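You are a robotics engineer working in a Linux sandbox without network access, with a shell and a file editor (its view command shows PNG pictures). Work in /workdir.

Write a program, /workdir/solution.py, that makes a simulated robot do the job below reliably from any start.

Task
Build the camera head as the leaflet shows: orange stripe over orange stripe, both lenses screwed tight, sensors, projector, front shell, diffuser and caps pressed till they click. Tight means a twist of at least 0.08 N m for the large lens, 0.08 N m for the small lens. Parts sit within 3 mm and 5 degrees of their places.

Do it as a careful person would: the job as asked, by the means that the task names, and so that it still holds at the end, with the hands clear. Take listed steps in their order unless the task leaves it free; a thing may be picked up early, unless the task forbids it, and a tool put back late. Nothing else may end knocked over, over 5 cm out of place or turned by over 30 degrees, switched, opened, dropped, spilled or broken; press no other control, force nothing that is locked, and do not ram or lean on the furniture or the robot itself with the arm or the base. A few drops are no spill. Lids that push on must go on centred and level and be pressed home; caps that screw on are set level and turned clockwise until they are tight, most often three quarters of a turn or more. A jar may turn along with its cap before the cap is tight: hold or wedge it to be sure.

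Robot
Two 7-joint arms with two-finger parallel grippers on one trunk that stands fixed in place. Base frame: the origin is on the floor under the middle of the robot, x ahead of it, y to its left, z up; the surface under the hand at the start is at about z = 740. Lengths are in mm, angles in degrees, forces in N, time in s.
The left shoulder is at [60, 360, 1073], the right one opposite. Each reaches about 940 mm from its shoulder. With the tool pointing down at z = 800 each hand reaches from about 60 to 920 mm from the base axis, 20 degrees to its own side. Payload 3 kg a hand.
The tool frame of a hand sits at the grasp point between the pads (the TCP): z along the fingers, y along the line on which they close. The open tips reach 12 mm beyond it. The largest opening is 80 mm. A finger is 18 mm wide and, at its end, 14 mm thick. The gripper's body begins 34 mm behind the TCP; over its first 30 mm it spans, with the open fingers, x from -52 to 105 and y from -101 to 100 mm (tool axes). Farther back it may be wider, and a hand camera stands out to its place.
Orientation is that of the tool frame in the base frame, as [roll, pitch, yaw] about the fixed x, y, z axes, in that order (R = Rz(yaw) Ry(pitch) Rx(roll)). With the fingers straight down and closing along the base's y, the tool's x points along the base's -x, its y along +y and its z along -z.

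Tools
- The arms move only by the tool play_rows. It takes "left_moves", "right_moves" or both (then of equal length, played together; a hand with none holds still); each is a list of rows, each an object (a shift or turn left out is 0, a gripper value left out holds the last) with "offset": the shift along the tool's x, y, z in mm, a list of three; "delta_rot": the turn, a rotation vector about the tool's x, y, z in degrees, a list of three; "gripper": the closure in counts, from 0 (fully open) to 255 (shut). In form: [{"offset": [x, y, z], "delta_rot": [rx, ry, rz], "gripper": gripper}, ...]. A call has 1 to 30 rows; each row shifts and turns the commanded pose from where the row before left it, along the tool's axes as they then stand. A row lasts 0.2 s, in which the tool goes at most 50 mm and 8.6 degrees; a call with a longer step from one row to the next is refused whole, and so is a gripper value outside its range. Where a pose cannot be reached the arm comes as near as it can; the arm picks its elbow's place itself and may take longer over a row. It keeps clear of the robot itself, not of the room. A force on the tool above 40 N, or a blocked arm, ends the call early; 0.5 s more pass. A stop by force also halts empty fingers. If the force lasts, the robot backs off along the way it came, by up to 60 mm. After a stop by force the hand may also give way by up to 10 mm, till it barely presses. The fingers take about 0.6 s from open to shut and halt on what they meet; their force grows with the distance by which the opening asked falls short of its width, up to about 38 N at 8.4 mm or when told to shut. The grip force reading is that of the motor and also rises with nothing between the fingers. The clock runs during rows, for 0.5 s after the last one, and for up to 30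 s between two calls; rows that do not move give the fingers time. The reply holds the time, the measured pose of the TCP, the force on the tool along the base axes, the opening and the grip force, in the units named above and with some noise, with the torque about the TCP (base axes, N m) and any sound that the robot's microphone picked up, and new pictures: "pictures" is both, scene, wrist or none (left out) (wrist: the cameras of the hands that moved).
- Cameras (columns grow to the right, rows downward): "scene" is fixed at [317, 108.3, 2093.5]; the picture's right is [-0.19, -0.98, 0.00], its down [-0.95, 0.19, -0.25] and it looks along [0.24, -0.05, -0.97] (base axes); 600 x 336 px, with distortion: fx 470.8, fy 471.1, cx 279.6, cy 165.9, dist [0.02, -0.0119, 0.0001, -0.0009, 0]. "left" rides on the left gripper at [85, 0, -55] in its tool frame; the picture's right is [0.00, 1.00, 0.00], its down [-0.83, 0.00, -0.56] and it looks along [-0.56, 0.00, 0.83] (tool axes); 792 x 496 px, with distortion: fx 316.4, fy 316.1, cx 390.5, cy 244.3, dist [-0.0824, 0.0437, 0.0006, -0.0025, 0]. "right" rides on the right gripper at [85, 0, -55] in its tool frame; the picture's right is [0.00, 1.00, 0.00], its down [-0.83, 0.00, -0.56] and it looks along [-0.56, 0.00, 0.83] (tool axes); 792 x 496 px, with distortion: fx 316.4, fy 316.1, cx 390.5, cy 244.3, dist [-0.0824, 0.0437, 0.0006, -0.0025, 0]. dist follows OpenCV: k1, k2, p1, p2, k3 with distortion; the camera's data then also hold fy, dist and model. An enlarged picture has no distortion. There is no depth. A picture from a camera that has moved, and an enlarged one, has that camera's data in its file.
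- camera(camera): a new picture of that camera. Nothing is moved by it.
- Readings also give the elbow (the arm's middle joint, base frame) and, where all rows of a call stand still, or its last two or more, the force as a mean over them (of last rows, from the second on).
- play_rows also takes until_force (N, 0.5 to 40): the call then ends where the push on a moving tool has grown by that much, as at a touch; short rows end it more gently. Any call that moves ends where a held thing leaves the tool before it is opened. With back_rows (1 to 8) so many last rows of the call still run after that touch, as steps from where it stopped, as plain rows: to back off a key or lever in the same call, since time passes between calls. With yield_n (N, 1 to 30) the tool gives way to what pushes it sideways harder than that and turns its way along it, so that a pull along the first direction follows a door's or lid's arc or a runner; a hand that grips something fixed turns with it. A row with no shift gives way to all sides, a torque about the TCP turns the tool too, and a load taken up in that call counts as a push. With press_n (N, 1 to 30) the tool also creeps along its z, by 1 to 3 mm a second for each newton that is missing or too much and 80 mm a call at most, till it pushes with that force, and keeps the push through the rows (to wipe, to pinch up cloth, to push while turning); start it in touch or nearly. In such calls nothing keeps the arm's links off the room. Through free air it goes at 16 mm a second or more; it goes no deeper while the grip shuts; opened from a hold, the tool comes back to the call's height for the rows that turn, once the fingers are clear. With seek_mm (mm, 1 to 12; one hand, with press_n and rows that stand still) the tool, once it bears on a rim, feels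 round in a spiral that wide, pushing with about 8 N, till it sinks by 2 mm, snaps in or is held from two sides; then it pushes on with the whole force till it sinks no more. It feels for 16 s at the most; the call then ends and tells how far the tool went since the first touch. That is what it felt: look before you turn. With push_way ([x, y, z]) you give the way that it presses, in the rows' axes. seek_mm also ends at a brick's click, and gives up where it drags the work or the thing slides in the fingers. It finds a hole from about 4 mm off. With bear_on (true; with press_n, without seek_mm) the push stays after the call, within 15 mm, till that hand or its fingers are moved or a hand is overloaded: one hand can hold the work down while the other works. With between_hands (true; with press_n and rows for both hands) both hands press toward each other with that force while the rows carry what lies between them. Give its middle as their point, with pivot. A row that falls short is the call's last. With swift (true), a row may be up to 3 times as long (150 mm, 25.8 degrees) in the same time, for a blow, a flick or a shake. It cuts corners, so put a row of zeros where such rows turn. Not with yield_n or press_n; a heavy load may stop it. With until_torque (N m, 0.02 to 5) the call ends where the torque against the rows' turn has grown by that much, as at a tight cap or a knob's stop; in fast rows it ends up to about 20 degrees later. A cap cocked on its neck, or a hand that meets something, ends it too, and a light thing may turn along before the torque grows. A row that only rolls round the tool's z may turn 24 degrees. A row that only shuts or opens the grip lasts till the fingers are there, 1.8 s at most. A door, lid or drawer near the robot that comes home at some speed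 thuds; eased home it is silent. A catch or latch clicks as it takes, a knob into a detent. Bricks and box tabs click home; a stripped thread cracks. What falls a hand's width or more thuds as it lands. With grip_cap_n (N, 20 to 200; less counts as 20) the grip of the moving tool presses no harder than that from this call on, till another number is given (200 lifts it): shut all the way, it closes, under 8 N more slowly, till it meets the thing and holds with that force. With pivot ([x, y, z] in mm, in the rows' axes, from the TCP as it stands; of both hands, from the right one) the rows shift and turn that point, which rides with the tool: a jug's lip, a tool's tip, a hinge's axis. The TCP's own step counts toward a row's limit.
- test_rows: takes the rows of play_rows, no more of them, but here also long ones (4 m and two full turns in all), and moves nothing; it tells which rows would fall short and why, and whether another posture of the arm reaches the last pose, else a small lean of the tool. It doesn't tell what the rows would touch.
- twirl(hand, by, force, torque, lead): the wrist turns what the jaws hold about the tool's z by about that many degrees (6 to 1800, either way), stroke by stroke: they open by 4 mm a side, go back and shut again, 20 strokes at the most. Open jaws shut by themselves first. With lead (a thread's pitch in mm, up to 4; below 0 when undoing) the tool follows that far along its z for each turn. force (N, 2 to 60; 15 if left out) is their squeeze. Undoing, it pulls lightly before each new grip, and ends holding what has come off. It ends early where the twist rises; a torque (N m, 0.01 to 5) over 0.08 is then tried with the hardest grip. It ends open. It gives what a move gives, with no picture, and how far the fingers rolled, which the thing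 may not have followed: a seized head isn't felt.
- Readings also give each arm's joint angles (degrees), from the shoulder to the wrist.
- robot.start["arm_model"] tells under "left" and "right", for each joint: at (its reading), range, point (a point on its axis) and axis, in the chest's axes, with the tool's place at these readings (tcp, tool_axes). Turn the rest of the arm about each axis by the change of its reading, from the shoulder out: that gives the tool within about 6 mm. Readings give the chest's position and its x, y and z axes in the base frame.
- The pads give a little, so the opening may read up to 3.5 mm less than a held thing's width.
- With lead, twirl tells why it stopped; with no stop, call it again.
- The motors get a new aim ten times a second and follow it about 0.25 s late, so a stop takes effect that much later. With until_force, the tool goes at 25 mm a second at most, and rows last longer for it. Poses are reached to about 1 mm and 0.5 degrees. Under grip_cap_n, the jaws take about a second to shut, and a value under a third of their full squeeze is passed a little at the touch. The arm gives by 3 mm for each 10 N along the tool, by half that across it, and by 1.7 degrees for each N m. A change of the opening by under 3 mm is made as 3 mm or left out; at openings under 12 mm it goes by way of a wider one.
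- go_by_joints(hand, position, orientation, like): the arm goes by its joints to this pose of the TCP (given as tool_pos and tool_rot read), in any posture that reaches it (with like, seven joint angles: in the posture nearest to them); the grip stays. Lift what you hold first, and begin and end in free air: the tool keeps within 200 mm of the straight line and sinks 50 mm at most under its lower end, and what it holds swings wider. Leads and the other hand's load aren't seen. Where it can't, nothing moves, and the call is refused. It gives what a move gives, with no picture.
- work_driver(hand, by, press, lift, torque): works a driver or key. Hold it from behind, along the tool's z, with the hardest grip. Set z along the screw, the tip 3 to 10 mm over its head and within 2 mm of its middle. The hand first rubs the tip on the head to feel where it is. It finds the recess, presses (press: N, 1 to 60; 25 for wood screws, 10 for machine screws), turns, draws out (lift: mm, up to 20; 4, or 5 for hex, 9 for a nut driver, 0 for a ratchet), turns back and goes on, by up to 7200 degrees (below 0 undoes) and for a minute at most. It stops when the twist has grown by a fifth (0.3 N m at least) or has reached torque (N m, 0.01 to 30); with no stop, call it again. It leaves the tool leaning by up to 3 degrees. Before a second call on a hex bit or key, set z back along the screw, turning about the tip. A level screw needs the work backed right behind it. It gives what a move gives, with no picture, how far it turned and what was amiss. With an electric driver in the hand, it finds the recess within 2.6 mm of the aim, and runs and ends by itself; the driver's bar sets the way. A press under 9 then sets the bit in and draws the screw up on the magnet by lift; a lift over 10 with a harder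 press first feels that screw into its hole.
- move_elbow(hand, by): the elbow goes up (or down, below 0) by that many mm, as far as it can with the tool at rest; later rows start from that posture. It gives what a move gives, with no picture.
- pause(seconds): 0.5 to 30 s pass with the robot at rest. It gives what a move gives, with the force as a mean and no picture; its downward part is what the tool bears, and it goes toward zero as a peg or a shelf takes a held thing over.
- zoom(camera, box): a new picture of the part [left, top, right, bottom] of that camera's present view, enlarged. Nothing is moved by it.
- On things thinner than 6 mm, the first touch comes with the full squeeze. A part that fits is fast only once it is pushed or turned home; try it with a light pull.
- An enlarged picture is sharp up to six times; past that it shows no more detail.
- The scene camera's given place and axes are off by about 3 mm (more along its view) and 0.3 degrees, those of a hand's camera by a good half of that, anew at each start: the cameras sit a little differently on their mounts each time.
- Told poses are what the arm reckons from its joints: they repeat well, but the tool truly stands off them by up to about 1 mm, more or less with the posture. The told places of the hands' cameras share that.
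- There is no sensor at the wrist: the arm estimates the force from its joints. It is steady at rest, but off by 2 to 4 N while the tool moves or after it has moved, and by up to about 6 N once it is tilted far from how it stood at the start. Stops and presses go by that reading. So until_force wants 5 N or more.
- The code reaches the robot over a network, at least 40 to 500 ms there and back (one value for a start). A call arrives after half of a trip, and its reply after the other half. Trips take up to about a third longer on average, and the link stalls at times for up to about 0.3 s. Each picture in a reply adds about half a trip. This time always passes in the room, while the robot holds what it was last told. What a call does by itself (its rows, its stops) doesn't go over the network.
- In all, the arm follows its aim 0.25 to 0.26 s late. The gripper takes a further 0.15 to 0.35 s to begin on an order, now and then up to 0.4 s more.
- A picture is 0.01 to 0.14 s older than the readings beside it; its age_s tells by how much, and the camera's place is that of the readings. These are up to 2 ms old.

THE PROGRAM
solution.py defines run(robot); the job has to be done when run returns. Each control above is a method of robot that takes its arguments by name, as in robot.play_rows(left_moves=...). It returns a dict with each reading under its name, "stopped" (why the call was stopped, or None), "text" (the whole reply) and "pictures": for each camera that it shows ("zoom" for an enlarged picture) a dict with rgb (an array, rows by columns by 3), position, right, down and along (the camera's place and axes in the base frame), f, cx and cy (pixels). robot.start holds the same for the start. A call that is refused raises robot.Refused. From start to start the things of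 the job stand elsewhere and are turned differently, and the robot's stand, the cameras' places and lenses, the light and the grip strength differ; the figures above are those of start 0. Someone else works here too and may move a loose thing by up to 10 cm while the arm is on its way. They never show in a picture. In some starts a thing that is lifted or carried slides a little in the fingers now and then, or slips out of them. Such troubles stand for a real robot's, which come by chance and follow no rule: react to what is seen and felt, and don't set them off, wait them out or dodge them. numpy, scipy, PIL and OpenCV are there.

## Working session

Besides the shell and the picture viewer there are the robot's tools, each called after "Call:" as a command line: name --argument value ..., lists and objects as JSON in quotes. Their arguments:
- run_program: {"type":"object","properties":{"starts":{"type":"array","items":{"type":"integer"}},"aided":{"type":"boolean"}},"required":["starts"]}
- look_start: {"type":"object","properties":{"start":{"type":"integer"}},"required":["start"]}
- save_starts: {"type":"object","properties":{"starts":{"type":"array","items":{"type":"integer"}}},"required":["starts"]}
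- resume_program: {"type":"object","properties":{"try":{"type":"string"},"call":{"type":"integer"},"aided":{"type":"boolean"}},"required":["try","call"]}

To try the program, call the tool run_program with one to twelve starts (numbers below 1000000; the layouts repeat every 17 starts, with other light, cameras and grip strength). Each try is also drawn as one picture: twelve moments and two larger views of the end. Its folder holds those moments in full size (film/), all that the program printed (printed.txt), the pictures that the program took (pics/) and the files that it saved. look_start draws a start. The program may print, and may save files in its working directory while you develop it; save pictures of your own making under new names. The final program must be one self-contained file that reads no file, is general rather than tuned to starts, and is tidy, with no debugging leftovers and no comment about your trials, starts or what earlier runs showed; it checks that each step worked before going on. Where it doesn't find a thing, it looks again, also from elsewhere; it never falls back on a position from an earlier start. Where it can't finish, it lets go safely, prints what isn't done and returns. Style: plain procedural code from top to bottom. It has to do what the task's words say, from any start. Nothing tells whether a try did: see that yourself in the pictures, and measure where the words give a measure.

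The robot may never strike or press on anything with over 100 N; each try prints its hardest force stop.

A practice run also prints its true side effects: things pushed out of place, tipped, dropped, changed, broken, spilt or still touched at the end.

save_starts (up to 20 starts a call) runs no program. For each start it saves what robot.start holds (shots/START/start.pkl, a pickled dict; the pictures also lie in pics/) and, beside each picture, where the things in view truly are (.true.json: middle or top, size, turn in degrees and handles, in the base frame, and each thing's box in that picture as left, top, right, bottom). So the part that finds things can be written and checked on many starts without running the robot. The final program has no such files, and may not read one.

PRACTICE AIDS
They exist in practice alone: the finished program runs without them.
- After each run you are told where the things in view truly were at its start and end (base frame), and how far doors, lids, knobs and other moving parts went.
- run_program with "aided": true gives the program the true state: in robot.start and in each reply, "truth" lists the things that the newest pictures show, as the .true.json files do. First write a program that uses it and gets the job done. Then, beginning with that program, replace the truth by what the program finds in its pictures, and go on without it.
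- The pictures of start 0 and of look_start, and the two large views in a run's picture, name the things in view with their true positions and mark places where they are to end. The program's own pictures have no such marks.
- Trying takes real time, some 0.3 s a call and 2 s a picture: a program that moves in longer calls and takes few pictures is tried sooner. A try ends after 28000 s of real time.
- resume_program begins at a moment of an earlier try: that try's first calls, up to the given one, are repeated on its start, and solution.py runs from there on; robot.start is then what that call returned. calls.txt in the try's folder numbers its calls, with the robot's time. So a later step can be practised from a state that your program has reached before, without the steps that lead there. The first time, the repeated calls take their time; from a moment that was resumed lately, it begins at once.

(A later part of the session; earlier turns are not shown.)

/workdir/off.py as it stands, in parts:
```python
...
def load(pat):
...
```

View /workdir/pics/a.png

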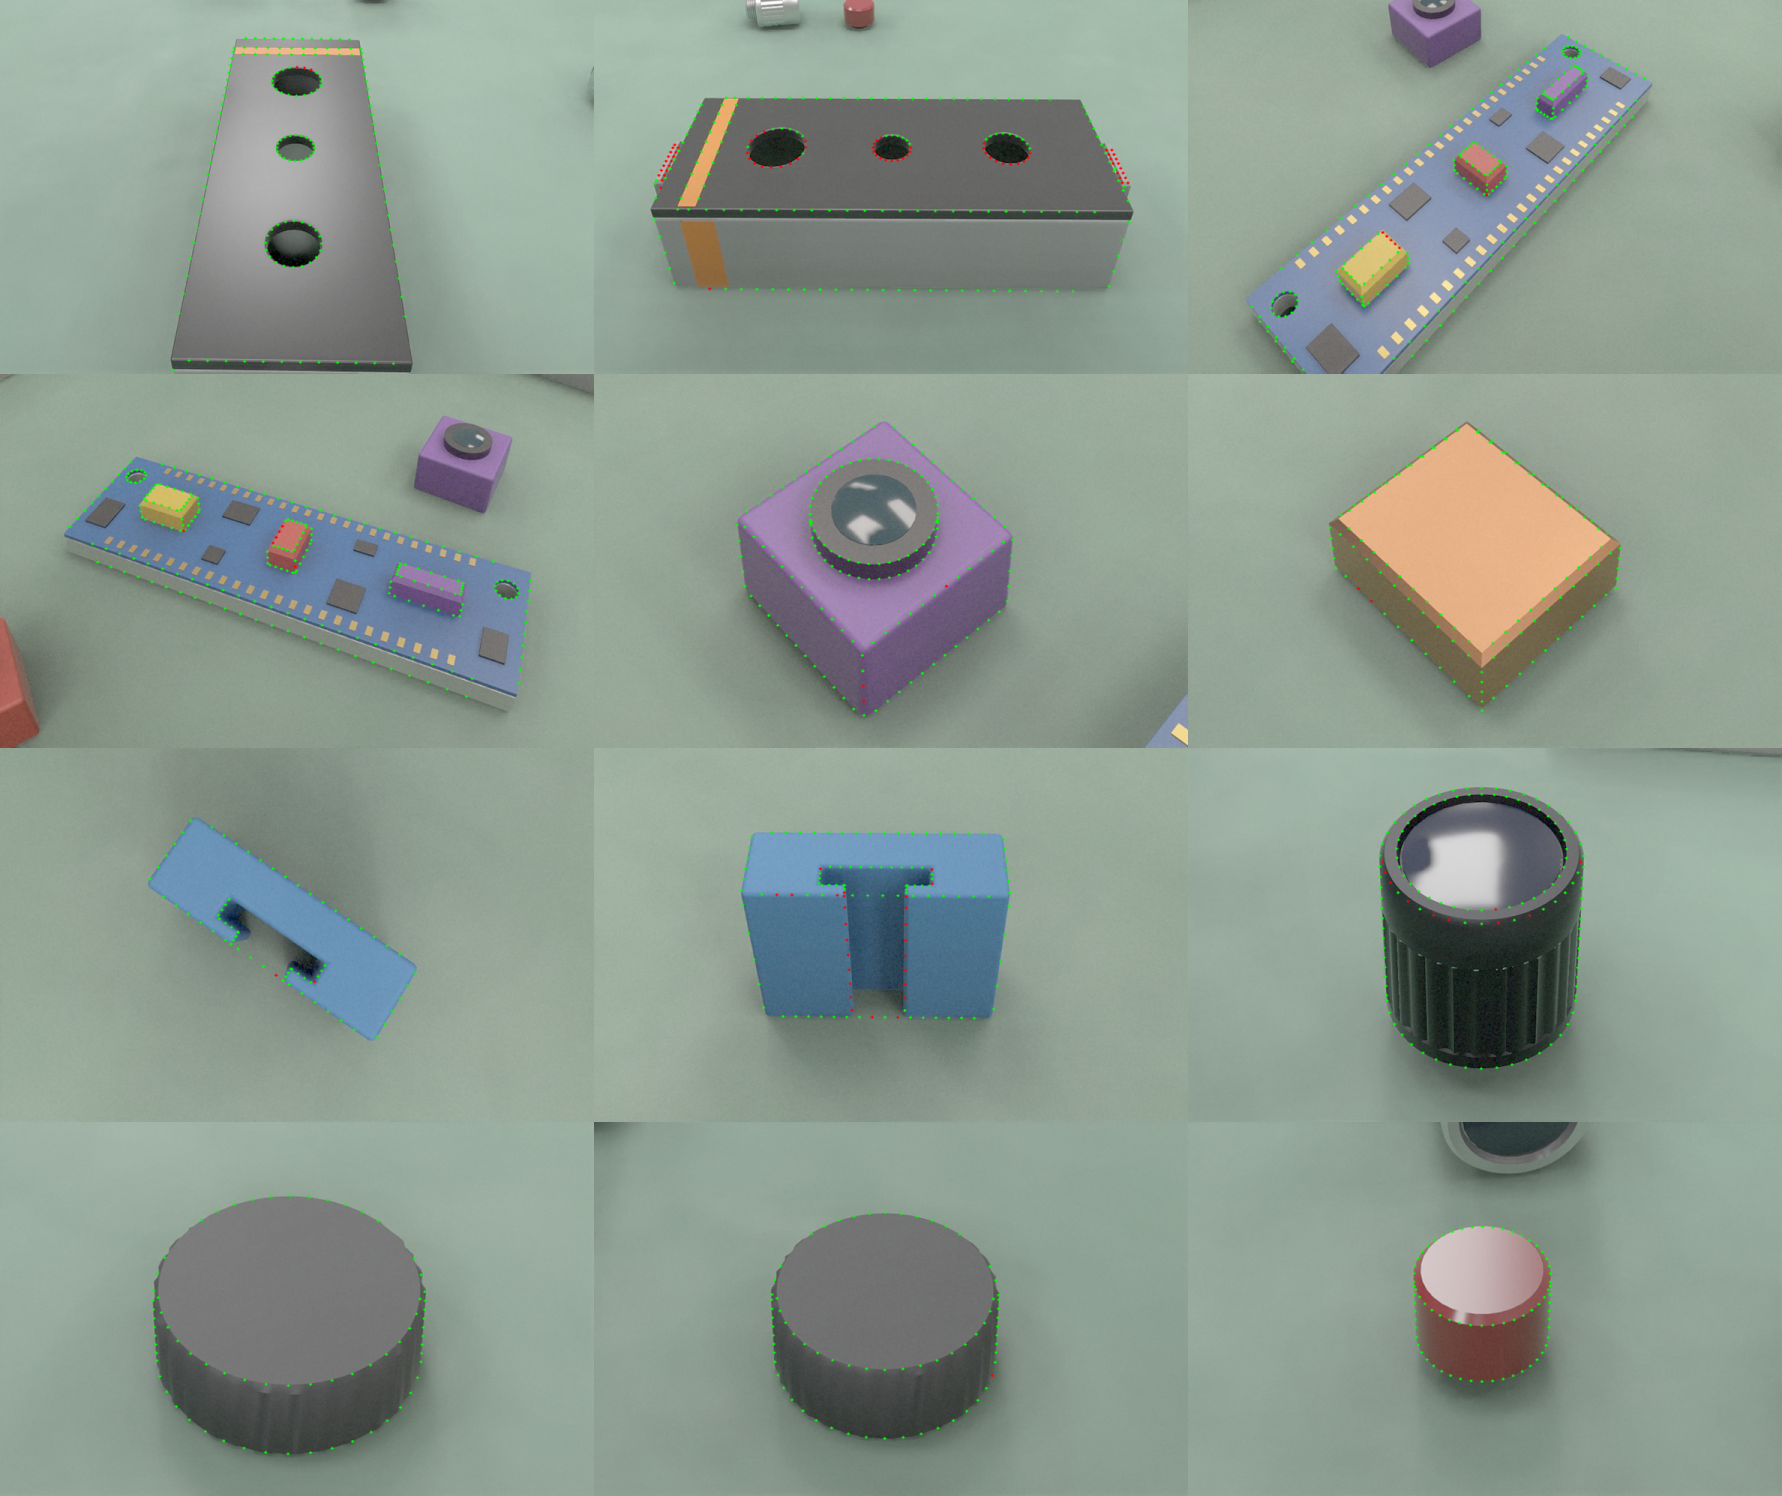

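```bash
mkdir -p /workdir/src; cd /workdir/src; cat > a_geometry.py <<'E'
"""Builds the camera head: finds the parts with the hand cameras, then fits them in the leaflet's order.

Poses are 4 x 4 matrices, lengths mm, angles degrees. A part's frame lies under its middle, z up.
"""
import itertools

import cv2
import numpy as np
from scipy.spatial.transform import Rotation

# ---------------------------------------------------------------- poses

X, Y, Z = np.eye(3)
inv = np.linalg.inv
norm = np.linalg.norm


def frame(p=(0, 0, 0), yaw=0.0, pitch=0.0):
    T = np.eye(4)
    T[:3, :3] = Rotation.from_euler('yz', [pitch, yaw], degrees=True).as_matrix()
    T[:3, 3] = p
    return T


def twist(d):
    """The pose for a shift d[:3] and a rotation vector d[3:]."""
    T = np.eye(4)
    T[:3, :3] = Rotation.from_rotvec(np.radians(d[3:])).as_matrix()
    T[:3, 3] = d[:3]
    return T


def untwist(T):
    return np.r_[T[:3, 3], np.degrees(Rotation.from_matrix(T[:3, :3]).as_rotvec())]


def apply(T, points):
    return np.asarray(points, float) @ T[:3, :3].T + T[:3, 3]


def unit(v):
    return v / np.maximum(norm(v, axis=-1, keepdims=True), 1e-9)


def wrap(angle, period=360.0):
    return (angle + period / 2) % period - period / 2


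def yaw_of(T):
    """The turn about the vertical, read from the y axis, which stays level when a pose is pitched."""
    return np.degrees(np.arctan2(-T[0, 1], T[1, 1]))


def lean_of(T):
    return np.degrees(np.arccos(np.clip(T[2, 2], -1, 1)))


def raised(T, dz):
    return frame((0, 0, dz)) @ T


def at_height(T, z):
    return raised(T, z - T[2, 3])


def tool_pose(p, yaw=0.0, tilt=0.0):
    """Fingers down; at yaw 0 the camera is on the robot's side, and a positive tilt lifts it."""
    return frame(p, yaw, 180 + tilt)


def tilt_of(T):
    level = inv(frame(yaw=yaw_of(T))) @ T
    return np.degrees(np.arctan2(-level[0, 2], -level[2, 2]))


E
cat > b_models.py <<'E'
# ---------------------------------------------------------------- shapes of the parts


def line(p, q, n1, n2, r=0.0, n=10):
    """Samples of an edge between two faces with the normals n1 and n2, rounded by r."""
    p, q = np.array(p, float), np.array(q, float)
    s = np.linspace(0.08, 0.92, n)[:, None]
    one = np.ones((n, 1))
    return np.hstack([p + s * (q - p) - r * (n1 + n2), one * unit(q - p), one * n1, one * n2, one * r])


def rect(hx, hy, z, face=1, side=1, r=0.0, at=(0, 0), n=(10, 10)):
    """A level rectangle on a top (face 1) or bottom (-1): a block's rim (side 1), a pocket's (-1) or a mark (0)."""
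    x, y = at
    up = face * Z
    out = []
    for s in (-1, 1):
        out.append(line((x - hx, y + s * hy, z), (x + hx, y + s * hy, z), s * side * Y if side else up, up, r, n[0]))
        out.append(line((x + s * hx, y - hy, z), (x + s * hx, y + hy, z), s * side * X if side else up, up, r, n[1]))
    return np.vstack(out)


def posts(hx, hy, z0, z1, r=0.0, at=(0, 0), n=6):
    x, y = at
    return np.vstack([line((x + a * hx, y + b * hy, z0), (x + a * hx, y + b * hy, z1), a * X, b * Y, r, n)
                      for a in (-1, 1) for b in (-1, 1)])


def cuboid(hx, hy, z0, z1, r=0.0, n=(12, 12)):
    return np.vstack([rect(hx, hy, z1, r=r, n=n), rect(hx, hy, z0, -1, r=r, n=n), posts(hx, hy, z0, z1, r, n=8)])


def ring(radius, z, face=1, side=1, r=0.0, at=(0, 0), n=40):
    a = np.linspace(0, 2 * np.pi, n, endpoint=False)
    out = np.stack([np.cos(a), np.sin(a), 0 * a], 1)
    up = np.ones((n, 1)) * face * Z
    n1 = side * out if side else up
    return np.hstack([np.r_[at, z] + radius * out - r * (n1 + up), np.cross(Z, out), n1, up, np.full((n, 1), r)])


def box(hx, hy, z0, z1, at=(0, 0)):
    return [at[0], at[1], hx, hy, z0, z1, 0]


def drum(radius, z0, z1, at=(0, 0)):
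    return [at[0], at[1], radius, radius, z0, z1, 1]


def shape(solids, edges):
    return {'solids': np.array(solids, float), 'edges': np.vstack(edges)}


def moved(model, T):
    """The model shifted, and turned by a half turn or not at all."""
    solids, edges = model['solids'].copy(), model['edges'].copy()
    solids[:, :2] = solids[:, :2] @ T[:2, :2].T + T[:2, 3]
    solids[:, 4:6] += T[2, 3]
    edges[:, :12] = (edges[:, :12].reshape(-1, 3) @ T[:3, :3].T).reshape(-1, 12)
    edges[:, :3] += T[:3, 3]
    return {'solids': solids, 'edges': edges}


def back_shell():
    solids = [box(85.7, 24.7, 0, 2.9)]
    edges = [rect(69.5, 26.8, 13.3, n=(24, 10)), rect(69.5, 26.8, 0, -1, n=(24, 1)), posts(69.5, 26.8, 0, 13.3, n=4),
             rect(63.5, 20.45, 19.6, side=-1, n=(24, 10)), rect(65.1, 22.05, 19.6, side=0, n=(24, 10)),
             rect(85.7, 24.7, 2.9, r=0.9, n=(60, 12)), rect(85.7, 24.7, 0, -1, r=0.9, n=(60, 12)),
             rect(15.7, 13.7, 7, side=-1)]
    for s in (-1, 1):
        solids += [box(69.5, 3.2, 0, 13.3, (0, s * 23.6)), box(9.4, 26.8, 0, 13.3, (s * 60.1, 0)),
                   box(65.1, 1, 0, 19.6, (0, s * 21.45)), box(1, 22.05, 0, 19.6, (s * 64.5, 0)),
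                   box(6.5, 20.5, 0, 15, (s * 57.2, 0)), drum(2.5, 16, 25, (s * 57, -10)),
                   box(0.9, 10, 3, 12.3, (s * 75.6, 0))]
        edges += [line((s * 50.7, -20, 15), (s * 50.7, 20, 15), -s * X, Z), ring(1.5, 26.7, side=0, at=(s * 57, -10), n=10)]
    return shape(solids, edges)


def circuit_board():
    solids = [box(62.5, 18, 0, 7.9)]
    edges = [rect(62.5, 18, 7.9, n=(30, 12)), rect(62.5, 18, 0, -1, n=(24, 12))]
    edges += [ring(3, 7.9, side=-1, at=(x, -10), n=12) for x in (-57, 57)]
    for x, hx, hy in ((-38, 9, 3), (0, 4, 6), (38, 7, 4.5)):
        solids.append(box(hx, hy, 7.9, 14, (x, 0)))
        edges += [rect(hx, hy, 7.9, -1, at=(x, 0), n=(6, 6)), posts(hx, hy, 7.9, 14, at=(x, 0), n=3),
                  rect(hx - 1, hy - 1, 15, at=(x, 0), n=(5, 5))]
    return shape(solids, edges)


def front_shell():
    solids = [box(69.6, 26.9, 0, 36.3)] + [box(0.9, 10, 0, 28, (x, 0)) for x in (-75.6, 75.6)]
    edges = [rect(69.6, 26.9, 36.3, n=(30, 14)), rect(69.5, 26.8, 0, -1, r=0.6, n=(24, 12)), posts(69.5, 26.8, 0, 34, 0.6),
             rect(2.6, 26.8, 36.3, side=0, at=(-59.5, 0), n=(1, 10))]
    edges += [ring(r, 36.3, side=-1, at=(x, 0), n=24) for x, r in ((-38, 9.55), (0, 6.2), (38, 7.55))]
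    return shape(solids, edges)


def end_bumper():
    top = 43.7
    body = cuboid(7.75, 25, 0, top, 0.6, (7, 22))
    edges = [body[(body[:, 0] > 0) | (np.abs(body[:, 1]) > 6)], line((-1.1, -10.5, top), (-1.1, 10.5, top), -X, Z, 0.5)]
    for s in (-1, 1):
        edges += [line((-5.1, s * 10.5, top), (-1.1, s * 10.5, top), -s * Y, Z, 0.5, 4),
                  line((-5.1, s * 10.5, top), (-5.1, s * 5.6, top), X, Z, 0.5, 4),
                  line((-7.75, s * 5.6, top), (-5.1, s * 5.6, top), -s * Y, Z, 0.5, 3)]
    return shape([box(7.75, 25, 0, top)], edges)


def lens(radius, top):
    return shape([drum(radius, 6.3, top - 1)],
                 [ring(radius, top + 0.2, r=1.3), ring(radius, 6.3, -1, r=0.6), ring(radius - 2.55, top + 0.2, side=-1)])


def lens_cap(radius):
    return shape([drum(radius - 0.05, 0.7, 11.5)], [ring(radius - 0.7, 12.3, n=56), ring(radius - 0.05, 0.7, -1, n=56)])


def finger_pads(gap):
    """The edges of the two pads that the hand's own camera sees, in the tool frame."""
    edges = []
    for s in (-1, 1):
        g = gap / 2
        edges += [line((-8.75, s * (g + 1.5), -6), (-8.75, s * (g + 7.6), -6), -X, -Z, n=14),
                  line((8.75, s * (g + 1.5), 9.07), (8.75, s * (g + 11.3), 9.07), X, Z, n=14),
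                  line((-8.75, s * (g + 8.15), -6), (8.75, s * (g + 8.15), -6), -Z, -Z, n=14),
                  line((8.75, s * (g + 9.33), -6), (8.75, s * (g + 9.33), 9.07), X, X, n=14),
                  line((8.75, s * (g + 1.5), -6), (8.75, s * (g + 8.15), -6), X, -Z, n=6)]
    return shape([box(1, 1, -200, -199)], edges)


def hand_solids(gap):
    """Fingers and palm in the tool frame, as far as they hide things from the hand's camera."""
    solids = [box(21, 101, -100, -34)]
    for s in (-1, 1):
        g = gap / 2
        solids += [box(9, 7, -6, 11, (0, s * (g + 7.3))), box(10, 7, -16, -6, (0, s * (g + 14))),
                   box(10.5, 9, -34, -16, (0, s * (g + 19)))]
    return np.array(solids, float)


SENSOR = shape([box(12, 12, 0, 15), drum(7.5, 15, 18)], [cuboid(12, 12, 0, 15.1, 1.1), ring(7.5, 18.1), ring(7.5, 15.1, -1)])
BLOCK = shape([box(15, 13, 1, 11)], [rect(15, 13, 11), rect(15, 13, 1.2, -1), posts(15, 13, 1, 11), rect(14, 12, 12.1, side=0)])
DIFFUSER = shape([drum(8.95, 4.4, 14)], [ring(8.95, 14.3), ring(8.95, 4.4, -1), ring(8, 15.2, side=0)])


def part(model, size, seat, turn, grip_z, entry, grip_x=0.0):
    """size: length, width, height; seat: its place in the back shell; turn: the least turn that leaves it looking
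    the same (0: round); grip_x, grip_z: where the TCP takes it; entry: how far above its seat it starts to engage."""
    return {'model': model, 'size': size, 'seat': seat, 'turn': turn, 'grip_z': grip_z, 'grip_x': grip_x, 'entry': entry}


PARTS = {
    'back shell': part(back_shell(), (172, 54, 27), frame(), 360, 16, 0),
    'heat block': part(BLOCK, (30, 26, 12), frame((0, 0, 3)), 180, 17, 4),
    'circuit board': part(circuit_board(), (125, 36, 15), frame((0, 0, 15)), 360, 14.5, 12),
    'depth sensor': part(SENSOR, (24, 24, 18), frame((-38, 0, 23)), 90, 17, 7),
    'colour sensor': part(SENSOR, (24, 24, 18), frame((38, 0, 23)), 90, 17, 7),
    'dot projector': part(SENSOR, (24, 24, 18), frame((0, 0, 23)), 90, 17, 7),
    'front shell': part(front_shell(), (153, 54, 36), frame((0, 0, 14)), 360, 27, 6),
    'first bumper': part(end_bumper(), (16, 50, 44), frame((-78.4, 0, 3), 180), 360, 37, 41, 2),
    'second bumper': part(end_bumper(), (16, 50, 44), frame((78.4, 0, 3)), 360, 37, 41, 2),
    'large lens': part(lens(14.97, 36), (30, 30, 36), frame((-38, 0, 44)), 0, 27, 6.5),
    'small lens': part(lens(12, 30), (24, 24, 30), frame((38, 0, 44)), 0, 23, 6.5),
    'diffuser': part(DIFFUSER, (18, 18, 15), frame((0, 0, 46)), 0, 18, 4.5),
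    'large cap': part(lens_cap(18), (36, 36, 12), frame((-38, 0, 70)), 0, 14, 10),
    'small cap': part(lens_cap(15), (30, 30, 12), frame((38, 0, 64)), 0, 14, 10),
}


E
cat > c_fit.py <<'E'
# ---------------------------------------------------------------- fitting a shape to the edges in a picture


def project(pic, points):
    C = apply(inv(pic['T']), points)
    return pic['f'] * C[..., :2] / np.maximum(C[..., 2:], 1.0) + (pic['cx'], pic['cy'])


def on_plane(pic, uv, z):
    """Where the rays through these pixels meet the level plane at the height z."""
    uv = (np.asarray(uv, float) - (pic['cx'], pic['cy'])) / pic['f']
    rays = np.concatenate([uv, np.ones_like(uv[..., :1])], -1) @ pic['T'][:3, :3].T
    eye = pic['T'][:3, 3]
    return eye + rays * (z - eye[2]) / np.minimum(rays[..., 2:], -1e-3)


def hidden(points, eye, solids, T, grow):
    """Which of the points the solids at the pose T hide from the eye."""
    points, eye = apply(inv(T), points), apply(inv(T), eye)
    d = eye - points
    d[np.abs(d) < 1e-6] = 1e-6
    out = np.zeros(len(points), bool)
    for x, y, hx, hy, z0, z1, is_round in solids:
        a = (np.array([x - hx, y - hy, z0]) - grow - points) / d
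        b = (np.array([x + hx, y + hy, z1]) + grow - points) / d
        near, far = np.minimum(a, b).max(1), np.maximum(a, b).min(1)
        if is_round:
            e = points[:, :2] - (x, y)
            dd = (d[:, :2] ** 2).sum(1)
            mid = -(e * d[:, :2]).sum(1) / dd
            half = np.sqrt(np.maximum(mid ** 2 - ((e ** 2).sum(1) - (hx + grow) ** 2) / dd, 0))
            near, far = np.maximum(near, mid - half), np.minimum(far, mid + half)
        out |= np.maximum(near, 0) < np.minimum(far, 1)
    return out


def contour(model, eye):
    """Points, directions and weights of the model's edges as they show from the eye, in the model's frame."""
    E = model['edges']
    points, along, n1, n2, r = E[:, :3], E[:, 3:6], E[:, 6:9], E[:, 9:12], E[:, 12:]
    view = unit(eye - points)
    a, b = (n1 * view).sum(1) > 0, (n2 * view).sum(1) > 0
    out = unit(np.cross(along, view))
    out *= np.sign((out * (n1 + n2)).sum(1, keepdims=True))
    crease = a & b
    out[crease] = unit(n1 + n2)[crease]
    points, along, weight = [points + r * out], [along], [np.where(crease & (r[:, 0] > 0), 0.3, 1.0) * (a | b)]
    for x, y, radius, _, z0, z1, is_round in model['solids']:
        if is_round:
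            e = eye[:2] - (x, y)
            spread = np.arccos(radius / max(norm(e), radius))
            z = np.linspace(z0 + 0.7, z1 - 0.7, 2 + int((z1 - z0) / 1.6))
            for angle in np.arctan2(e[1], e[0]) + np.array([-spread, spread]):
                points.append(np.stack([0 * z + x + radius * np.cos(angle), 0 * z + y + radius * np.sin(angle), z], 1))
                along.append(np.tile(Z, (len(z), 1)))
                weight.append(np.full(len(z), float(spread > 0.3)))
    return np.vstack(points), np.vstack(along), np.concatenate(weight)


def visible_edges(pic, model, T, covers, pivot):
    """The edge samples in view: pixels, normals, weights, pixels per mm, and their shift for a twist about pivot."""
    eye = pic['T'][:3, 3]
    points, along, weight = contour(model, apply(inv(T), eye))
    points, along = apply(T, points), along @ T[:3, :3].T
    uv = project(pic, points)
    height, width = pic['tone'].shape[:2]
    scale = pic['f'] / norm(points - eye, axis=1)
    tangent = project(pic, points + along) - uv
    keep = (weight > 0) & (uv > 4).all(1) & (uv < (width - 5, height - 5)).all(1) & (norm(tangent, axis=1) > 0.25 * scale)
    keep &= ~hidden(points, eye, model['solids'], T, -0.45)
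    for solids, at in covers:
        keep &= ~hidden(points, eye, solids, at, 0.8)
    points, uv, weight, scale = points[keep], uv[keep], weight[keep], scale[keep]
    normal = unit(tangent[keep])[:, ::-1] * (1, -1)
    local = apply(inv(pivot), points)
    shifts = [((project(pic, apply(pivot @ twist(0.01 * d), local)) - uv) * normal).sum(1) / 0.01 for d in np.eye(6)]
    return uv, normal, weight, scale, np.array(shifts).T


def edge_profiles(pic, uv, normal, reach):
    """How strongly the colour changes across each edge sample, from -reach to reach pixels."""
    s = np.arange(-reach - 1, reach + 2)
    tangent = normal[:, ::-1] * (1, -1)
    total = 0
    for k in (-3, -1.5, 0, 1.5, 3):
        at = (uv + k * tangent)[:, None] + s[None, :, None] * normal[:, None]
        total = total + cv2.remap(pic['tone'], at.astype(np.float32), None, cv2.INTER_LINEAR, borderMode=cv2.BORDER_REPLICATE)
    return norm(total[:, 2:] - total[:, :-2], axis=2) / 5


def nearest_edges(strength, sigma):
    """For each profile the offset of its best peak near the middle, and how clear that peak is (0 to 1)."""
    reach = strength.shape[1] // 2
    s = np.arange(-reach, reach + 1)
    peak = np.zeros(strength.shape, bool)
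    peak[:, 1:-1] = (strength[:, 1:-1] >= strength[:, :-2]) & (strength[:, 1:-1] > strength[:, 2:])
    score = peak * strength / (strength + 25) * np.exp(-0.5 * (s / sigma[:, None]) ** 2)
    best = np.clip(score.argmax(1), 1, 2 * reach - 1)
    rows = np.arange(len(best))
    a, b, c = strength[rows, best - 1], strength[rows, best], strength[rows, best + 1]
    offset = s[best] + np.clip(0.5 * (a - c) / np.minimum(a - 2 * b + c, -1e-6), -0.5, 0.5)
    return offset, b ** 2 / (b ** 2 + 25) * (score.max(1) > 0)


def search_edges(pic, model, T, covers, pivot, span):
    """The twist within +-span, out of a grid, that lays the most edge samples on edges of the picture."""
    uv, normal, weight, scale, shifts = visible_edges(pic, model, T, covers, pivot)
    if len(uv) < 15:
        return np.zeros(6)
    pixels = np.sqrt((shifts ** 2).mean(0)) * span
    step = max(0.2 * scale.mean(), 1.0)
    while np.prod(2 * np.ceil(pixels / step) + 1) > 12000:
        step *= 1.2
    axes = [np.linspace(-s, s, 2 * int(np.ceil(p / step)) + 1) for s, p in zip(span, pixels)]
    grid = np.array(list(itertools.product(*axes)))
    reach = int((np.abs(shifts) @ span).max()) + 2
    strength = edge_profiles(pic, uv, normal, reach)
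    strength = cv2.GaussianBlur(strength ** 2 / (strength ** 2 + 100), (0, 0), sigmaX=step, sigmaY=1e-3)
    index = np.rint(grid @ shifts.T).astype(int) + reach
    score = strength[np.arange(len(uv)), index] @ weight
    return grid[np.argmax(score * (1 - 0.03 * ((grid / np.maximum(span, 1e-6)) ** 2).sum(1)))]


def fit(views, T, span, slack, axes=None):
    """The pose near T that matches the views, each (picture, model, covers), and the share of edges that match.

    span is the range that is searched and slack the doubt about T, both as twists about axes (T's own by default).
    """
    pivot = T if axes is None else axes
    local = inv(pivot) @ T
    span, slack = np.array(span, float), np.array(slack, float)
    d = np.zeros(6)
    for share in (1.0, 0.3) if span.any() else ():
        at = pivot @ twist(d)
        d = d + search_edges(views[0][0], views[0][1], at @ local, views[0][2], at, share * span)
    matched = 0.0
    for sigma in (0.9, 0.6, 0.4, 0.3, 0.3, 0.25):
        H, g = np.diag(1 / slack ** 2), -d / slack ** 2
        hits = total = 0.0
        at = pivot @ twist(d)
        for pic, model, covers in views:
            uv, normal, weight, scale, shifts = visible_edges(pic, model, at @ local, covers, at)
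            if len(uv) < 15:
                return T, 0.0
            width = np.maximum(sigma * scale, 1.2)
            error, clear = nearest_edges(edge_profiles(pic, uv, normal, int(3 * width.max()) + 2), width)
            w = weight * clear / (1 + (2 * error / width) ** 2) / (0.3 * scale) ** 2
            H, g = H + shifts.T @ (shifts * w[:, None]), g + shifts.T @ (w * error)
            hits += (weight * (np.abs(error) < 1.2 * width) * np.minimum(2 * clear, 1)).sum()
            total += weight.sum()
        d = d + np.linalg.solve(H, g)
        matched = hits / total
    return pivot @ twist(d) @ local, matched


E
cat > d_motion.py <<'E'
# ---------------------------------------------------------------- the robot

HANDS = ('left', 'right')
SIDE = {'left': 1, 'right': -1}
TIP = 12.0
MOUNT = frame((85, 0, -55), 0, -np.degrees(np.arctan2(85, 125))) @ frame(yaw=90)

S = {}


def other(hand):
    return 'right' if hand == 'left' else 'left'


def reading(hand, key):
    return S['reply'][f'{hand}_{key}']


def measured(hand):
    T = frame(reading(hand, 'tool_pos'))
    T[:3, :3] = Rotation.from_euler('xyz', reading(hand, 'tool_rot'), degrees=True).as_matrix()
    return T


def shoulder(hand):
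    return np.array(S['robot'].start['chest position']) + S['robot'].start['arm_model'][hand]['point'][0]


def bearing(hand, T):
    d = T[:3, 3] - shoulder(hand)
    return np.degrees(np.arctan2(d[1], d[0]))


def wrist_turn(hand, T):
    """The tool's yaw against the arm's bearing, within the range of the last joint."""
    middle = -45 * SIDE[hand]
    return middle + wrap(yaw_of(T) - bearing(hand, T) - middle)


def stretch(hand, T):
    """How far the wrist is from the shoulder at this pose of the tool; the straight arm spans 719 mm."""
    axis = T[:3, 2]
    d = T[:3, 3] - 207 * axis - shoulder(hand)
    return norm(d - 88 * unit(d - axis * (d @ axis)))


def in_reach(hand, T):
    return 260 < stretch(hand, T) < 706 and abs(wrist_turn(hand, T) + 45 * SIDE[hand]) < 152


def counts(gap):
    return int(np.clip(round(255 * (1 - gap / 80)), 0, 255))


def play(hand, rows, **options):
    """Plays the rows; tells whether they ran to their end."""
    for i in range(0, len(rows), 30):
        S['reply'] = S['robot'].play_rows(**{f'{hand}_moves': rows[i:i + 30]}, **options)
        if S['reply']['stopped']:
            return False
    return True


def rows_through(start, poses, gap=None):
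    rows = []
    for T in poses:
        d = untwist(inv(start) @ T)
        rows.append({'offset': d[:3].tolist(), 'delta_rot': d[3:].tolist()})
        if gap is not None:
            rows[-1]['gripper'] = counts(gap)
        start = T
    return rows


def between(hand, a, b, step):
    """Poses from a to b on a straight line, turning the way that the wrist allows."""
    turn = wrist_turn(hand, b) + bearing(hand, b) - wrist_turn(hand, a) - bearing(hand, a)
    turn = wrap(yaw_of(b) - yaw_of(a)) + 360 * round((turn - wrap(yaw_of(b) - yaw_of(a))) / 360)
    rest = untwist(inv(frame(yaw=turn) @ a) @ b)[3:]
    n = int(max(1, np.ceil(norm(b[:3, 3] - a[:3, 3]) / step), np.ceil((abs(turn) + norm(rest)) / 8.4)))
    poses = []
    for s in np.arange(1, n + 1) / n:
        T = frame(yaw=s * turn) @ a @ twist(np.r_[0, 0, 0, s * rest])
        T[:3, 3] = a[:3, 3] + s * (b[:3, 3] - a[:3, 3])
        poses.append(T)
    return poses


def move(hand, *targets, step=45.0, gap=None, **options):
    """Goes through the targets in straight lines; tells whether nothing stopped it."""
    poses = [S['aim'][hand]]
    for T in targets:
        poses += between(hand, poses[-1], T, step)
    done = play(hand, rows_through(poses[0], poses[1:], gap), **options)
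    S['aim'][hand] = poses[-1] if done else measured(hand)
    return done


def off_by(hand, T):
    d = untwist(inv(T) @ measured(hand))
    return max(norm(d[:3]), 2 * norm(d[3:]))


def go(hand, *targets, **options):
    """A move through free air, repeated from the measured pose where it ends wide of its goal."""
    done = move(hand, *targets, **options)
    if done and off_by(hand, targets[-1]) > 1.8:
        S['aim'][hand] = measured(hand)
        done = move(hand, targets[-1], **options)
    if off_by(hand, targets[-1]) > 3:
        S['aim'][hand] = measured(hand)
        return False
    return done


def settle(hand, T, tolerance=0.25):
    """Comes down to T again and again, always from the same side, until friction leaves no error to speak of."""
    side = frame(yaw=bearing(hand, T))[:3, 1]
    above = frame(1.5 * side + 5 * Z) @ T @ twist(np.array([0, 0, 0, 0, 0, 1.0]))
    for _ in range(4):
        if not move(hand, above, T, step=4):
            return False
        error = untwist(inv(T) @ measured(hand))
        if norm(measured(hand)[:2, 3] - T[:2, 3]) < tolerance and norm(error[3:]) < 0.35:
            break
        S['aim'][hand] = measured(hand)
    return True


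def set_gap(hand, gap, **options):
    play(hand, [{'gripper': counts(gap)}], **options)


def travel(hand, T, height, gap=None):
    """Goes to T by way of the given height above the table."""
    here = S['aim'][hand]
    z = S['table'] + height
    path = [at_height(here, z)] if here[2, 3] < z - 1 else []
    if T[2, 3] < z - 1:
        path.append(at_height(T, z))
    return go(hand, *path, T, gap=gap)


def park(hand):
    T = tool_pose((400, 430 * SIDE[hand], S['table'] + 230))
    if norm(S['aim'][hand][:3, 3] - T[:3, 3]) > 5:
        travel(hand, T, 170)


# ---------------------------------------------------------------- the hand cameras


def told_camera(picture):
    T = frame(picture['position'])
    T[:3, :3] = Rotation.from_matrix(np.stack([picture['right'], picture['down'], picture['along']], 1)).as_matrix()
    return T


def snap(hand, points=None):
    """A picture without distortion, enlarged on the points if some are given."""
    lens_data = S['robot'].start['pictures'][hand]
    size = np.array(lens_data['rgb'].shape[1::-1], float)
    low, high = np.zeros(2), size
    if points is not None:
        uv = project(dict(lens_data, T=measured(hand) @ S['mount'][hand]), points)
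        uv = np.clip(uv, 0, size)
        half = size * np.clip(((uv.max(0) - uv.min(0)) / size).max() * 0.53, 1 / 12, 0.5)
        middle = np.clip((uv.max(0) + uv.min(0)) / 2, half, size - half)
        low, high = middle - half, middle + half
    picture = S['robot'].zoom(camera=hand, box=[int(v) for v in np.r_[low, high]])['pictures']['zoom']
    tool = told_camera(picture) @ inv(S['told mount'][hand])
    tone = cv2.GaussianBlur(np.sqrt(picture['rgb'].astype(np.float32) + 8) * 20, (0, 0), 0.9)
    return {'rgb': picture['rgb'], 'tone': tone, 'f': picture['f'], 'cx': picture['cx'], 'cy': picture['cy'],
            'T': tool @ S['mount'][hand], 'tool': tool, 'fingers': (hand_solids(reading(hand, 'finger_gap')), tool)}


def calibrate(hand):
    """Finds how the camera sits on its mount from where it sees the finger pads at two openings."""
    views = []
    for gap in (14, 72):
        set_gap(hand, gap)
        gap = reading(hand, 'finger_gap')
        pic = snap(hand, apply(measured(hand), [(x, y, z) for x, z in ((-16, -12), (16, 18)) for y in (-gap / 2 - 18, gap / 2 + 18)]))
        views.append((dict(pic, T=MOUNT), finger_pads(gap), []))
    at_camera = frame(MOUNT[:3, 3])
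    slack = (4, 4, 4, 0.15, 0.15, 0.15)
    guess = twist(search_edges(views[1][0], views[1][1], frame(), [], frame(), np.array([6, 6, 6, 0, 0, 0.])))
    T, matched = fit(views, guess, (0, 0, 0, 0, 0, 0), slack, guess @ at_camera)
    S['mount'][hand] = inv(T) @ MOUNT
    return matched > 0.8


E
cd ..; cat > t_cal.py <<'E'
import sys; 
exec(''.join(open('src/'+f).read() for f in ['a_geometry.py','b_models.py','c_fit.py','d_motion.py']))
print(MOUNT.round(3))
import off
V=off.load('runs/008_start0/v_*fing*')
import time
for a,b in ((2,0),(5,3)):
    t=time.time()
    views=[(dict(v,T=MOUNT),finger_pads(int(v['tag'][4:])),[]) for v in (V[a],V[b])]
    guess = twist(search_edges(views[1][0], views[1][1], frame(), [], frame(), np.array([6, 6, 6, 0, 0, 0.])))
    T,m=fit(views,guess,(0,)*6,(4,4,4,.15,.15,.15),guess@frame(MOUNT[:3,3]))
    print(untwist(guess).round(2),(inv(T)@MOUNT)[:3,3]-MOUNT[:3,3],untwist(T)[3:].round(2),m,time.time()-t)
E
python3 t_cal.py
```

```text
[[  0.     -0.827  -0.562  85.   ]
 [  1.      0.      0.      0.   ]
 [  0.     -0.562   0.827 -55.   ]
 [  0.      0.      0.      1.   ]]
[ 0.    2.   -1.09  0.    0.    0.  ] [ 0.07796689 -2.29156016  0.81298734] [ 0.02 -0.04 -0.  ] 0.9906808693082102 0.030803442001342773
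[2.25 0.67 1.09 0.   0.   0.  ] [-2.03476666 -0.47918168 -1.13055134] [-0.04 -0.01  0.04] 0.9820731534592567 0.023313522338867188
```

```bash
cd /workdir/src; cat > e_find.py <<'E'
NAMES={'camera back shell':'back shell','copper heat block':'heat block','camera front shell':'front shell','large lens cap':'large cap','small lens cap':'small cap','projector diffuser':'diffuser'}
def survey():
    for t in S['robot'].start['truth']:
        n=NAMES.get(t['name'],t['name'])
        if n=='end bumper': n='second bumper' if 'first bumper' in S['at'] else 'first bumper'
        if n in PARTS: S['at'][n]=frame((t['centre'][0]+1.5,t['centre'][1]-1,740),t['yaw']+2)
E
cat > f_task.py <<'E'
def bounds(name, T, margin=0.0):
    a, b, c = PARTS[name]['size']
    return apply(T, list(itertools.product((-a / 2 - margin, a / 2 + margin), (-b / 2 - margin, b / 2 + margin), (0, c))))


def seat_of(name):
    return S['at']['back shell'] @ PARTS[name]['seat']


def base_model():
    models = [moved(PARTS[name]['model'], PARTS[name]['seat']) for name in S['fitted']]
    return shape(np.vstack([m['solids'] for m in models]), [m['edges'] for m in models])


def base_top():
    return base_model()['solids'][:, 5].max()


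def covers(pic, *but):
    out = [pic['fingers']]
    for name, T in S['at'].items():
        if name not in but:
            out.append((base_model()['solids'] if name == 'back shell' else PARTS[name]['model']['solids'], T))
    if S['held'] and S['held'][0] not in but:
        out.append((PARTS[S['held'][0]]['model']['solids'], pic['tool'] @ S['held'][1]))
    return out


def measure(hand, name):
    T = S['at'][name]
    model = base_model() if name == 'back shell' else PARTS[name]['model']
    points = bounds(name, T, 7)
    if name == 'back shell':
        points = np.vstack([points, points[::2] + base_top() * Z])
    pic = snap(hand, points)
    turn = 5 if PARTS[name]['turn'] else 0
    T, matched = fit([(pic, model, covers(pic, name))], T, (5, 5, 0, 0, 0, turn), (5, 5, 0.3, 0.01, 0.01, turn + 0.01))
    log('measure', name, matched, T)
    if matched > 0.55:
        S['at'][name] = frame(T[:3, 3], yaw_of(T))
    return matched > 0.55


def measure_held(hand):
    name, held = S['held']
    pic = snap(hand, bounds(name, measured(hand) @ held, 5))
    T, matched = fit([(pic, PARTS[name]['model'], [pic['fingers']])], pic['tool'] @ held, (3, 0, 3, 0, 5, 0), (3, 0.5, 3, 0.5, 5, 0.5), pic['tool'])
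    log('held', name, matched, None, untwist(inv(pic['tool']) @ T @ inv(held)).round(2))
    return inv(pic['tool']) @ T


def grip_width(name, G):
    a, b, _ = PARTS[name]['size']
    return a if abs(G[0, 1]) > 0.7 else b


def grips(name):
    p = PARTS[name]
    yaws = (90, -90) if name == 'heat block' else (0, 180) if p['turn'] else range(0, 360, 15)
    return [tool_pose((p['grip_x'], 0, p['grip_z']), yaw) for yaw in yaws]


def seats(name):
    turn = PARTS[name]['turn']
    return [seat_of(name) @ frame(yaw=y) for y in ((0,) if turn == 360 else (0, 180) if turn else range(0, 360, 15))]


def plan(name):
    best = None
    for hand in HANDS:
        for G in grips(name):
            a = S['at'][name] @ G
            for k, seat in enumerate(seats(name)):
                b = seat @ G
                if not PARTS[name]['turn'] and abs(wrap(yaw_of(b) - yaw_of(S['at']['back shell']), 180)) > 8: continue
                if in_reach(hand, a) and in_reach(hand, b):
                    cost = abs(wrist_turn(hand, a)) + abs(wrist_turn(hand, b)) + stretch(hand, a) + stretch(hand, b)
                    if best is None or cost < best[0]:
                        best = cost, hand, G, k
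    return best[1:]


def pick(hand, name, G):
    width = grip_width(name, G)
    travel(hand, raised(S['at'][name] @ G, 55), 130, gap=min(80, width + 14))
    measure(hand, name)
    T = at_height(S['at'][name], S['table']) @ G
    go(hand, raised(T, 4), step=20)
    settle(hand, T)
    set_gap(hand, 0)
    log('gripped', name, None, None, reading(hand, 'finger_gap'))
    tool = measured(hand)
    d = untwist(inv(T) @ tool)
    held = twist(np.array([-d[0], 0, -d[2], 0, -d[4], 0])) @ inv(G)
    S['held'] = name, held
    del S['at'][name]
    go(hand, raised(T, 40), step=20)


def insert(hand, name, k):
    p = PARTS[name]
    goal = lambda: seats(name)[k] @ inv(S['held'][1])
    over = base_top() + 40 - p['seat'][2, 3]
    look = raised(goal(), over)
    if p['size'][0] > 100:
        look = raised(look, 30) @ frame((0, 80 * np.sign((shoulder(hand) - look[:3, 3]) @ look[:3, 1]), 0))
    travel(hand, look, max(130, look[2, 3] - S['table']))
    measure(hand, 'back shell')
    go(hand, raised(goal(), over))
    S['held'] = name, measure_held(hand)
    T = goal()
    go(hand, raised(T, p['entry'] + 5), step=20)
    settle(hand, raised(T, p['entry'] + 3))
    log('settled', name, None, None, untwist(inv(raised(T, p['entry'] + 3)) @ measured(hand)).round(2))
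    depth = lambda tag: log(tag, name, None, None, ((measured(hand)[:3, 3] - T[:3, 3]).round(2), reading(hand, 'force'), [l for l in S['reply']['text'].split('\n') if not l.startswith(('left', 'right', 'clock', 'chest'))]))
    move(hand, raised(T, 3.3 if name == 'circuit board' else -3), step=1.2, until_force=7)
    depth('touch')
    if 'lens' in name:
        for i in range(3):
            S['reply'] = S['robot'].twirl(hand=hand, by=720, torque=0.1, lead=1.0, force=25)
            depth('twirl')
            if 'tight' in S['reply']['text'] or 'twist' in S['reply']['text']: break
        S['aim'][hand] = measured(hand)
    elif name not in ('heat block', 'circuit board'):
        for f in (10, 15, 20, 25, 30):
            play(hand, [{}] * 6, press_n=f)
            depth('press %d' % f)
        S['aim'][hand] = measured(hand)
        play(hand, [{'offset': [0, 0, -4]}] * 2)
        depth('eased')
    S['aim'][hand] = measured(hand)
    set_gap(hand, min(80, reading(hand, 'finger_gap') + 10))
    S['held'] = None
    go(hand, raised(T, over + 20), step=20)
    measure(hand, 'back shell')
    pic = snap(hand, bounds(name, seat_of(name), 10))
    T, matched = fit([(pic, p['model'], covers(pic))], seat_of(name), (0, 0, 8, 0, 0, 0), (0.5, 0.5, 5, 2, 2, 2))
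    log('seated', name, matched, None, untwist(inv(seat_of(name)) @ T).round(2))
    S['fitted'].append(name)


def run(robot):
    S.update(robot=robot, reply=robot.start, at={}, fitted=['back shell'], held=None, table=740.0)
    S['aim'] = {hand: measured(hand) for hand in HANDS}
    S['mount'] = {hand: MOUNT for hand in HANDS}
    S['told mount'] = {hand: inv(measured(hand)) @ told_camera(robot.start['pictures'][hand]) for hand in HANDS}
    for hand in HANDS:
        park(hand)
        log('calibrated', hand, None, None, (calibrate(hand), (S['mount'][hand][:3, 3] - MOUNT[:3, 3]).round(2)))
    survey()
    for name in list(PARTS)[1:]:
        hand, G, k = plan(name)
        park(other(hand))
        pick(hand, name, G)
        insert(hand, name, k)
    for hand in HANDS:
        park(hand)


def log(what, name, matched, T, extra=''):
    print(f"{S['reply']['clock']:6.1f} {what} {name}", '' if matched is None else f'm={matched:.2f}', '' if T is None else f'{T[:3, 3].round(2)} {yaw_of(T):.2f}', extra)
E
cd ..; cat src/[a-f]_*.py > solution.py; python3 -c "import solution"
```

```text
(no output)
```

Call:
run_program --starts '[2]' --aided true

```text
start 2: the program crashed; ended at 10 s after 10 calls; force stops 0; side effects: none; picture: runs/009_start2/film.png
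truly, at the start (base frame, mm): camera back shell middle [696.0, -39.0, 753.0], turned 88.0 degrees; copper heat block middle [874.0, 241.0, 746.0], turned -64.0 degrees; circuit board middle [610.0, 172.0, 747.0], turned 3.0 degrees; end bumper middle [766.0, -13.0, 762.0], turned -37.0 degrees; end bumper middle [564.0, -51.0, 762.0], turned 93.0 degrees; depth sensor middle [743.0, 183.0, 749.0], turned -125.0 degrees; dot projector middle [727.0, 93.0, 749.0], turned -117.0 degrees; colour sensor middle [766.0, 237.0, 749.0], turned 111.0 degrees; camera front shell middle [496.0, -268.0, 758.0], turned -82.0 degrees; large lens middle [610.0, -200.0, 758.0], turned -62.0 degrees; large lens cap middle [740.0, -203.0, 746.0], turned -112.0 degrees; small lens middle [679.0, -288.0, 755.0], turned -51.0 degrees; small lens cap middle [797.0, -271.0, 746.0], turned -110.0 degrees; projector diffuser middle [818.0, -202.0, 747.0], turned -120.0 degrees
truly, at the end (base frame, mm): camera back shell middle [696.0, -39.0, 753.0], turned 88.0 degrees; copper heat block middle [874.0, 241.0, 746.0], turned -64.0 degrees; circuit board middle [610.0, 172.0, 747.0], turned 3.0 degrees; end bumper middle [766.0, -13.0, 762.0], turned -37.0 degrees; end bumper middle [564.0, -51.0, 762.0], turned 93.0 degrees; depth sensor middle [743.0, 183.0, 749.0], turned -125.0 degrees; dot projector middle [727.0, 93.0, 749.0], turned -117.0 degrees; colour sensor middle [766.0, 237.0, 749.0], turned 111.0 degrees; camera front shell middle [496.0, -268.0, 758.0], turned -82.0 degrees; large lens middle [610.0, -200.0, 758.0], turned -62.0 degrees; large lens cap middle [740.0, -203.0, 746.0], turned -112.0 degrees; small lens middle [679.0, -288.0, 755.0], turned -51.0 degrees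; small lens cap middle [797.0, -271.0, 746.0], turned -110.0 degrees; projector diffuser middle [818.0, -202.0, 747.0], turned -120.0 degrees
   5.2 calibrated left   (np.True_, array([-2.6 , -0.63, -0.14]))
   9.7 calibrated right   (np.True_, array([ 0.36,  1.01, -1.16]))
Traceback (most recent call last):
  File "solution.py", line 748, in run
    hand, G, k = plan(name)
                 ~~~~^^^^^^
  File "solution.py", line 676, in plan
    return best[1:]
           ~~~~^^^^
TypeError: 'NoneType' object is not subscriptable
```

Call:
run_program --starts '[8]' --aided true

```text
start 8: the program ran to its end; ended at 723 s after 383 calls; force stops 0; side effects: none; picture: runs/010_start8/film.png
truly, at the start (base frame, mm): camera back shell middle [596.0, 39.0, 753.0], turned 40.0 degrees; copper heat block middle [382.0, 126.0, 746.0], turned -35.0 degrees; circuit board middle [576.0, 203.0, 747.0], turned 41.0 degrees; end bumper middle [750.0, -97.0, 762.0], turned -63.0 degrees; end bumper middle [608.0, 312.0, 762.0], turned -77.0 degrees; depth sensor middle [750.0, 54.0, 749.0], turned -116.0 degrees; dot projector middle [692.0, 193.0, 749.0], turned -56.0 degrees; colour sensor middle [729.0, 320.0, 749.0], turned -105.0 degrees; camera front shell middle [475.0, -236.0, 758.0], turned -71.0 degrees; large lens middle [587.0, -89.0, 758.0], turned -100.0 degrees; large lens cap middle [694.0, -162.0, 746.0], turned -90.0 degrees; small lens middle [645.0, -169.0, 755.0], turned -99.0 degrees; small lens cap middle [714.0, -215.0, 746.0], turned -158.0 degrees; projector diffuser middle [565.0, -261.0, 747.0], turned -119.0 degrees
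truly, at the end (base frame, mm): camera back shell middle [597.0, 36.0, 753.0], turned 38.0 degrees; copper heat block middle [598.0, 36.0, 750.0], turned 38.0 degrees; circuit board middle [597.0, 36.0, 763.0], turned 38.0 degrees; end bumper middle [504.0, -24.0, 749.0], turned 38.0 degrees; end bumper middle [687.0, 129.0, 748.0], turned -29.0 degrees; depth sensor middle [567.0, 12.0, 773.0], turned -142.0 degrees; dot projector middle [655.0, 257.0, 749.0], turned -67.0 degrees; colour sensor middle [627.0, 59.0, 773.0], turned -142.0 degrees; camera front shell middle [598.0, 36.0, 772.0], turned 38.0 degrees; large lens middle [568.0, 13.0, 802.0], turned -78.0 degrees; large lens cap middle [568.0, 13.0, 820.0], turned -68.0 degrees; small lens middle [628.0, 59.0, 799.0], turned -77.0 degrees; small lens cap middle [628.0, 59.0, 814.0], turned -129.0 degrees; projector diffuser middle [598.0, 35.0, 797.0], turned -25.0 degrees
, [0.3, 0.7, 14.1], [])
 640.7 measure back shell m=0.82 [596.57  34.87 740.01] 37.88 
 640.7 seated diffuser m=0.59  [-0.06 -0.09 -4.23 -1.06  0.25  0.  ]
 643.4 measure large cap m=0.95 [ 692.96 -161.76  739.99] -88.00 
 651.7 gripped large cap   34.7
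 654.7 measure back shell m=0.77 [596.59  34.8  739.96] 38.02 
 655.8 held large cap m=0.97  [-0.83 -0.01 -0.38 -0.02  0.33  0.  ]
 662.2 settled large cap   [ 0.42 -0.57 -0.03 -0.32  0.13  0.22]
 664.9 touch large cap   (array([ 0.72, -0.11,  5.82]), [1.6, 2.7, -0.2], ["stopped in row 11 (right hand): the force on the tool changed by as much as was asked; the commanded pose now lies on the row's line, as far along as the tool got"])
 666.7 press 10 large cap   (array([ 0.52, -0.11,  4.42]), [-2.4, -0.2, 8.7], ['heard: snap'])
 668.4 press 15 large cap   (array([ 0.52, -0.11,  4.42]), [-4.6, -1.9, 14.9], [])
 670.2 press 20 large cap   (array([ 0.62, -0.01,  4.32]), [-6.4, -3.3, 19.1], [])
 672.0 press 25 large cap   (array([0.92, 0.09, 3.62]), [-6.9, -3.1, 24.6], [])
 673.8 press 30 large cap   (array([0.92, 0.29, 3.52]), [-9.3, -4.9, 31.1], [])
 674.7 eased large cap   (array([0.92, 0.29, 3.52]), [-3.5, -0.4, 14.0], [])
 678.5 measure back shell m=0.62 [596.53  35.35 740.23] 37.86 
 678.5 seated large cap m=0.97  [-0.05  0.02  4.23 -0.19  0.05 -0.  ]
 681.5 measure small cap m=0.93 [ 713.89 -215.07  740.16] -156.00 
 690.0 gripped small cap   28.8
 693.7 measure back shell m=0.64 [597.04  36.29 740.  ] 37.84 
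 694.8 held small cap m=0.98  [-0.18  0.01 -0.61  0.16  0.47  0.  ]
 701.6 settled small cap   [-0.89 -0.53 -0.7  -0.14 -0.03  0.14]
 704.3 touch small cap   (array([ 0.22, -0.98,  5.7 ]), [-0.5, 2.2, 0.2], ["stopped in row 10 (right hand): the force on the tool changed by as much as was asked; the commanded pose now lies on the row's line, as far along as the tool got"])
 706.0 press 10 small cap   (array([ 0.12, -1.08,  4.5 ]), [-4.8, -0.7, 9.5], ['heard: snap'])
 707.8 press 15 small cap   (array([ 0.22, -0.98,  4.5 ]), [-6.4, -1.7, 14.9], [])
 709.6 press 20 small cap   (array([ 0.62, -0.58,  4.3 ]), [-7.0, -3.7, 20.4], [])
 711.4 press 25 small cap   (array([ 0.92, -0.48,  4.2 ]), [-8.7, -5.1, 24.1], [])
 713.1 press 30 small cap   (array([ 1.32, -0.28,  3.5 ]), [-8.8, -4.8, 29.2], [])
 714.1 eased small cap   (array([ 1.32, -0.18,  3.5 ]), [-2.3, -0.7, 14.5], [])
 718.3 measure back shell m=0.47 [598.07  36.6  740.03] 37.80 
 718.3 seated small cap m=0.96  [-0.16 -0.15  4.39  0.35  0.04 -0.  ]
```

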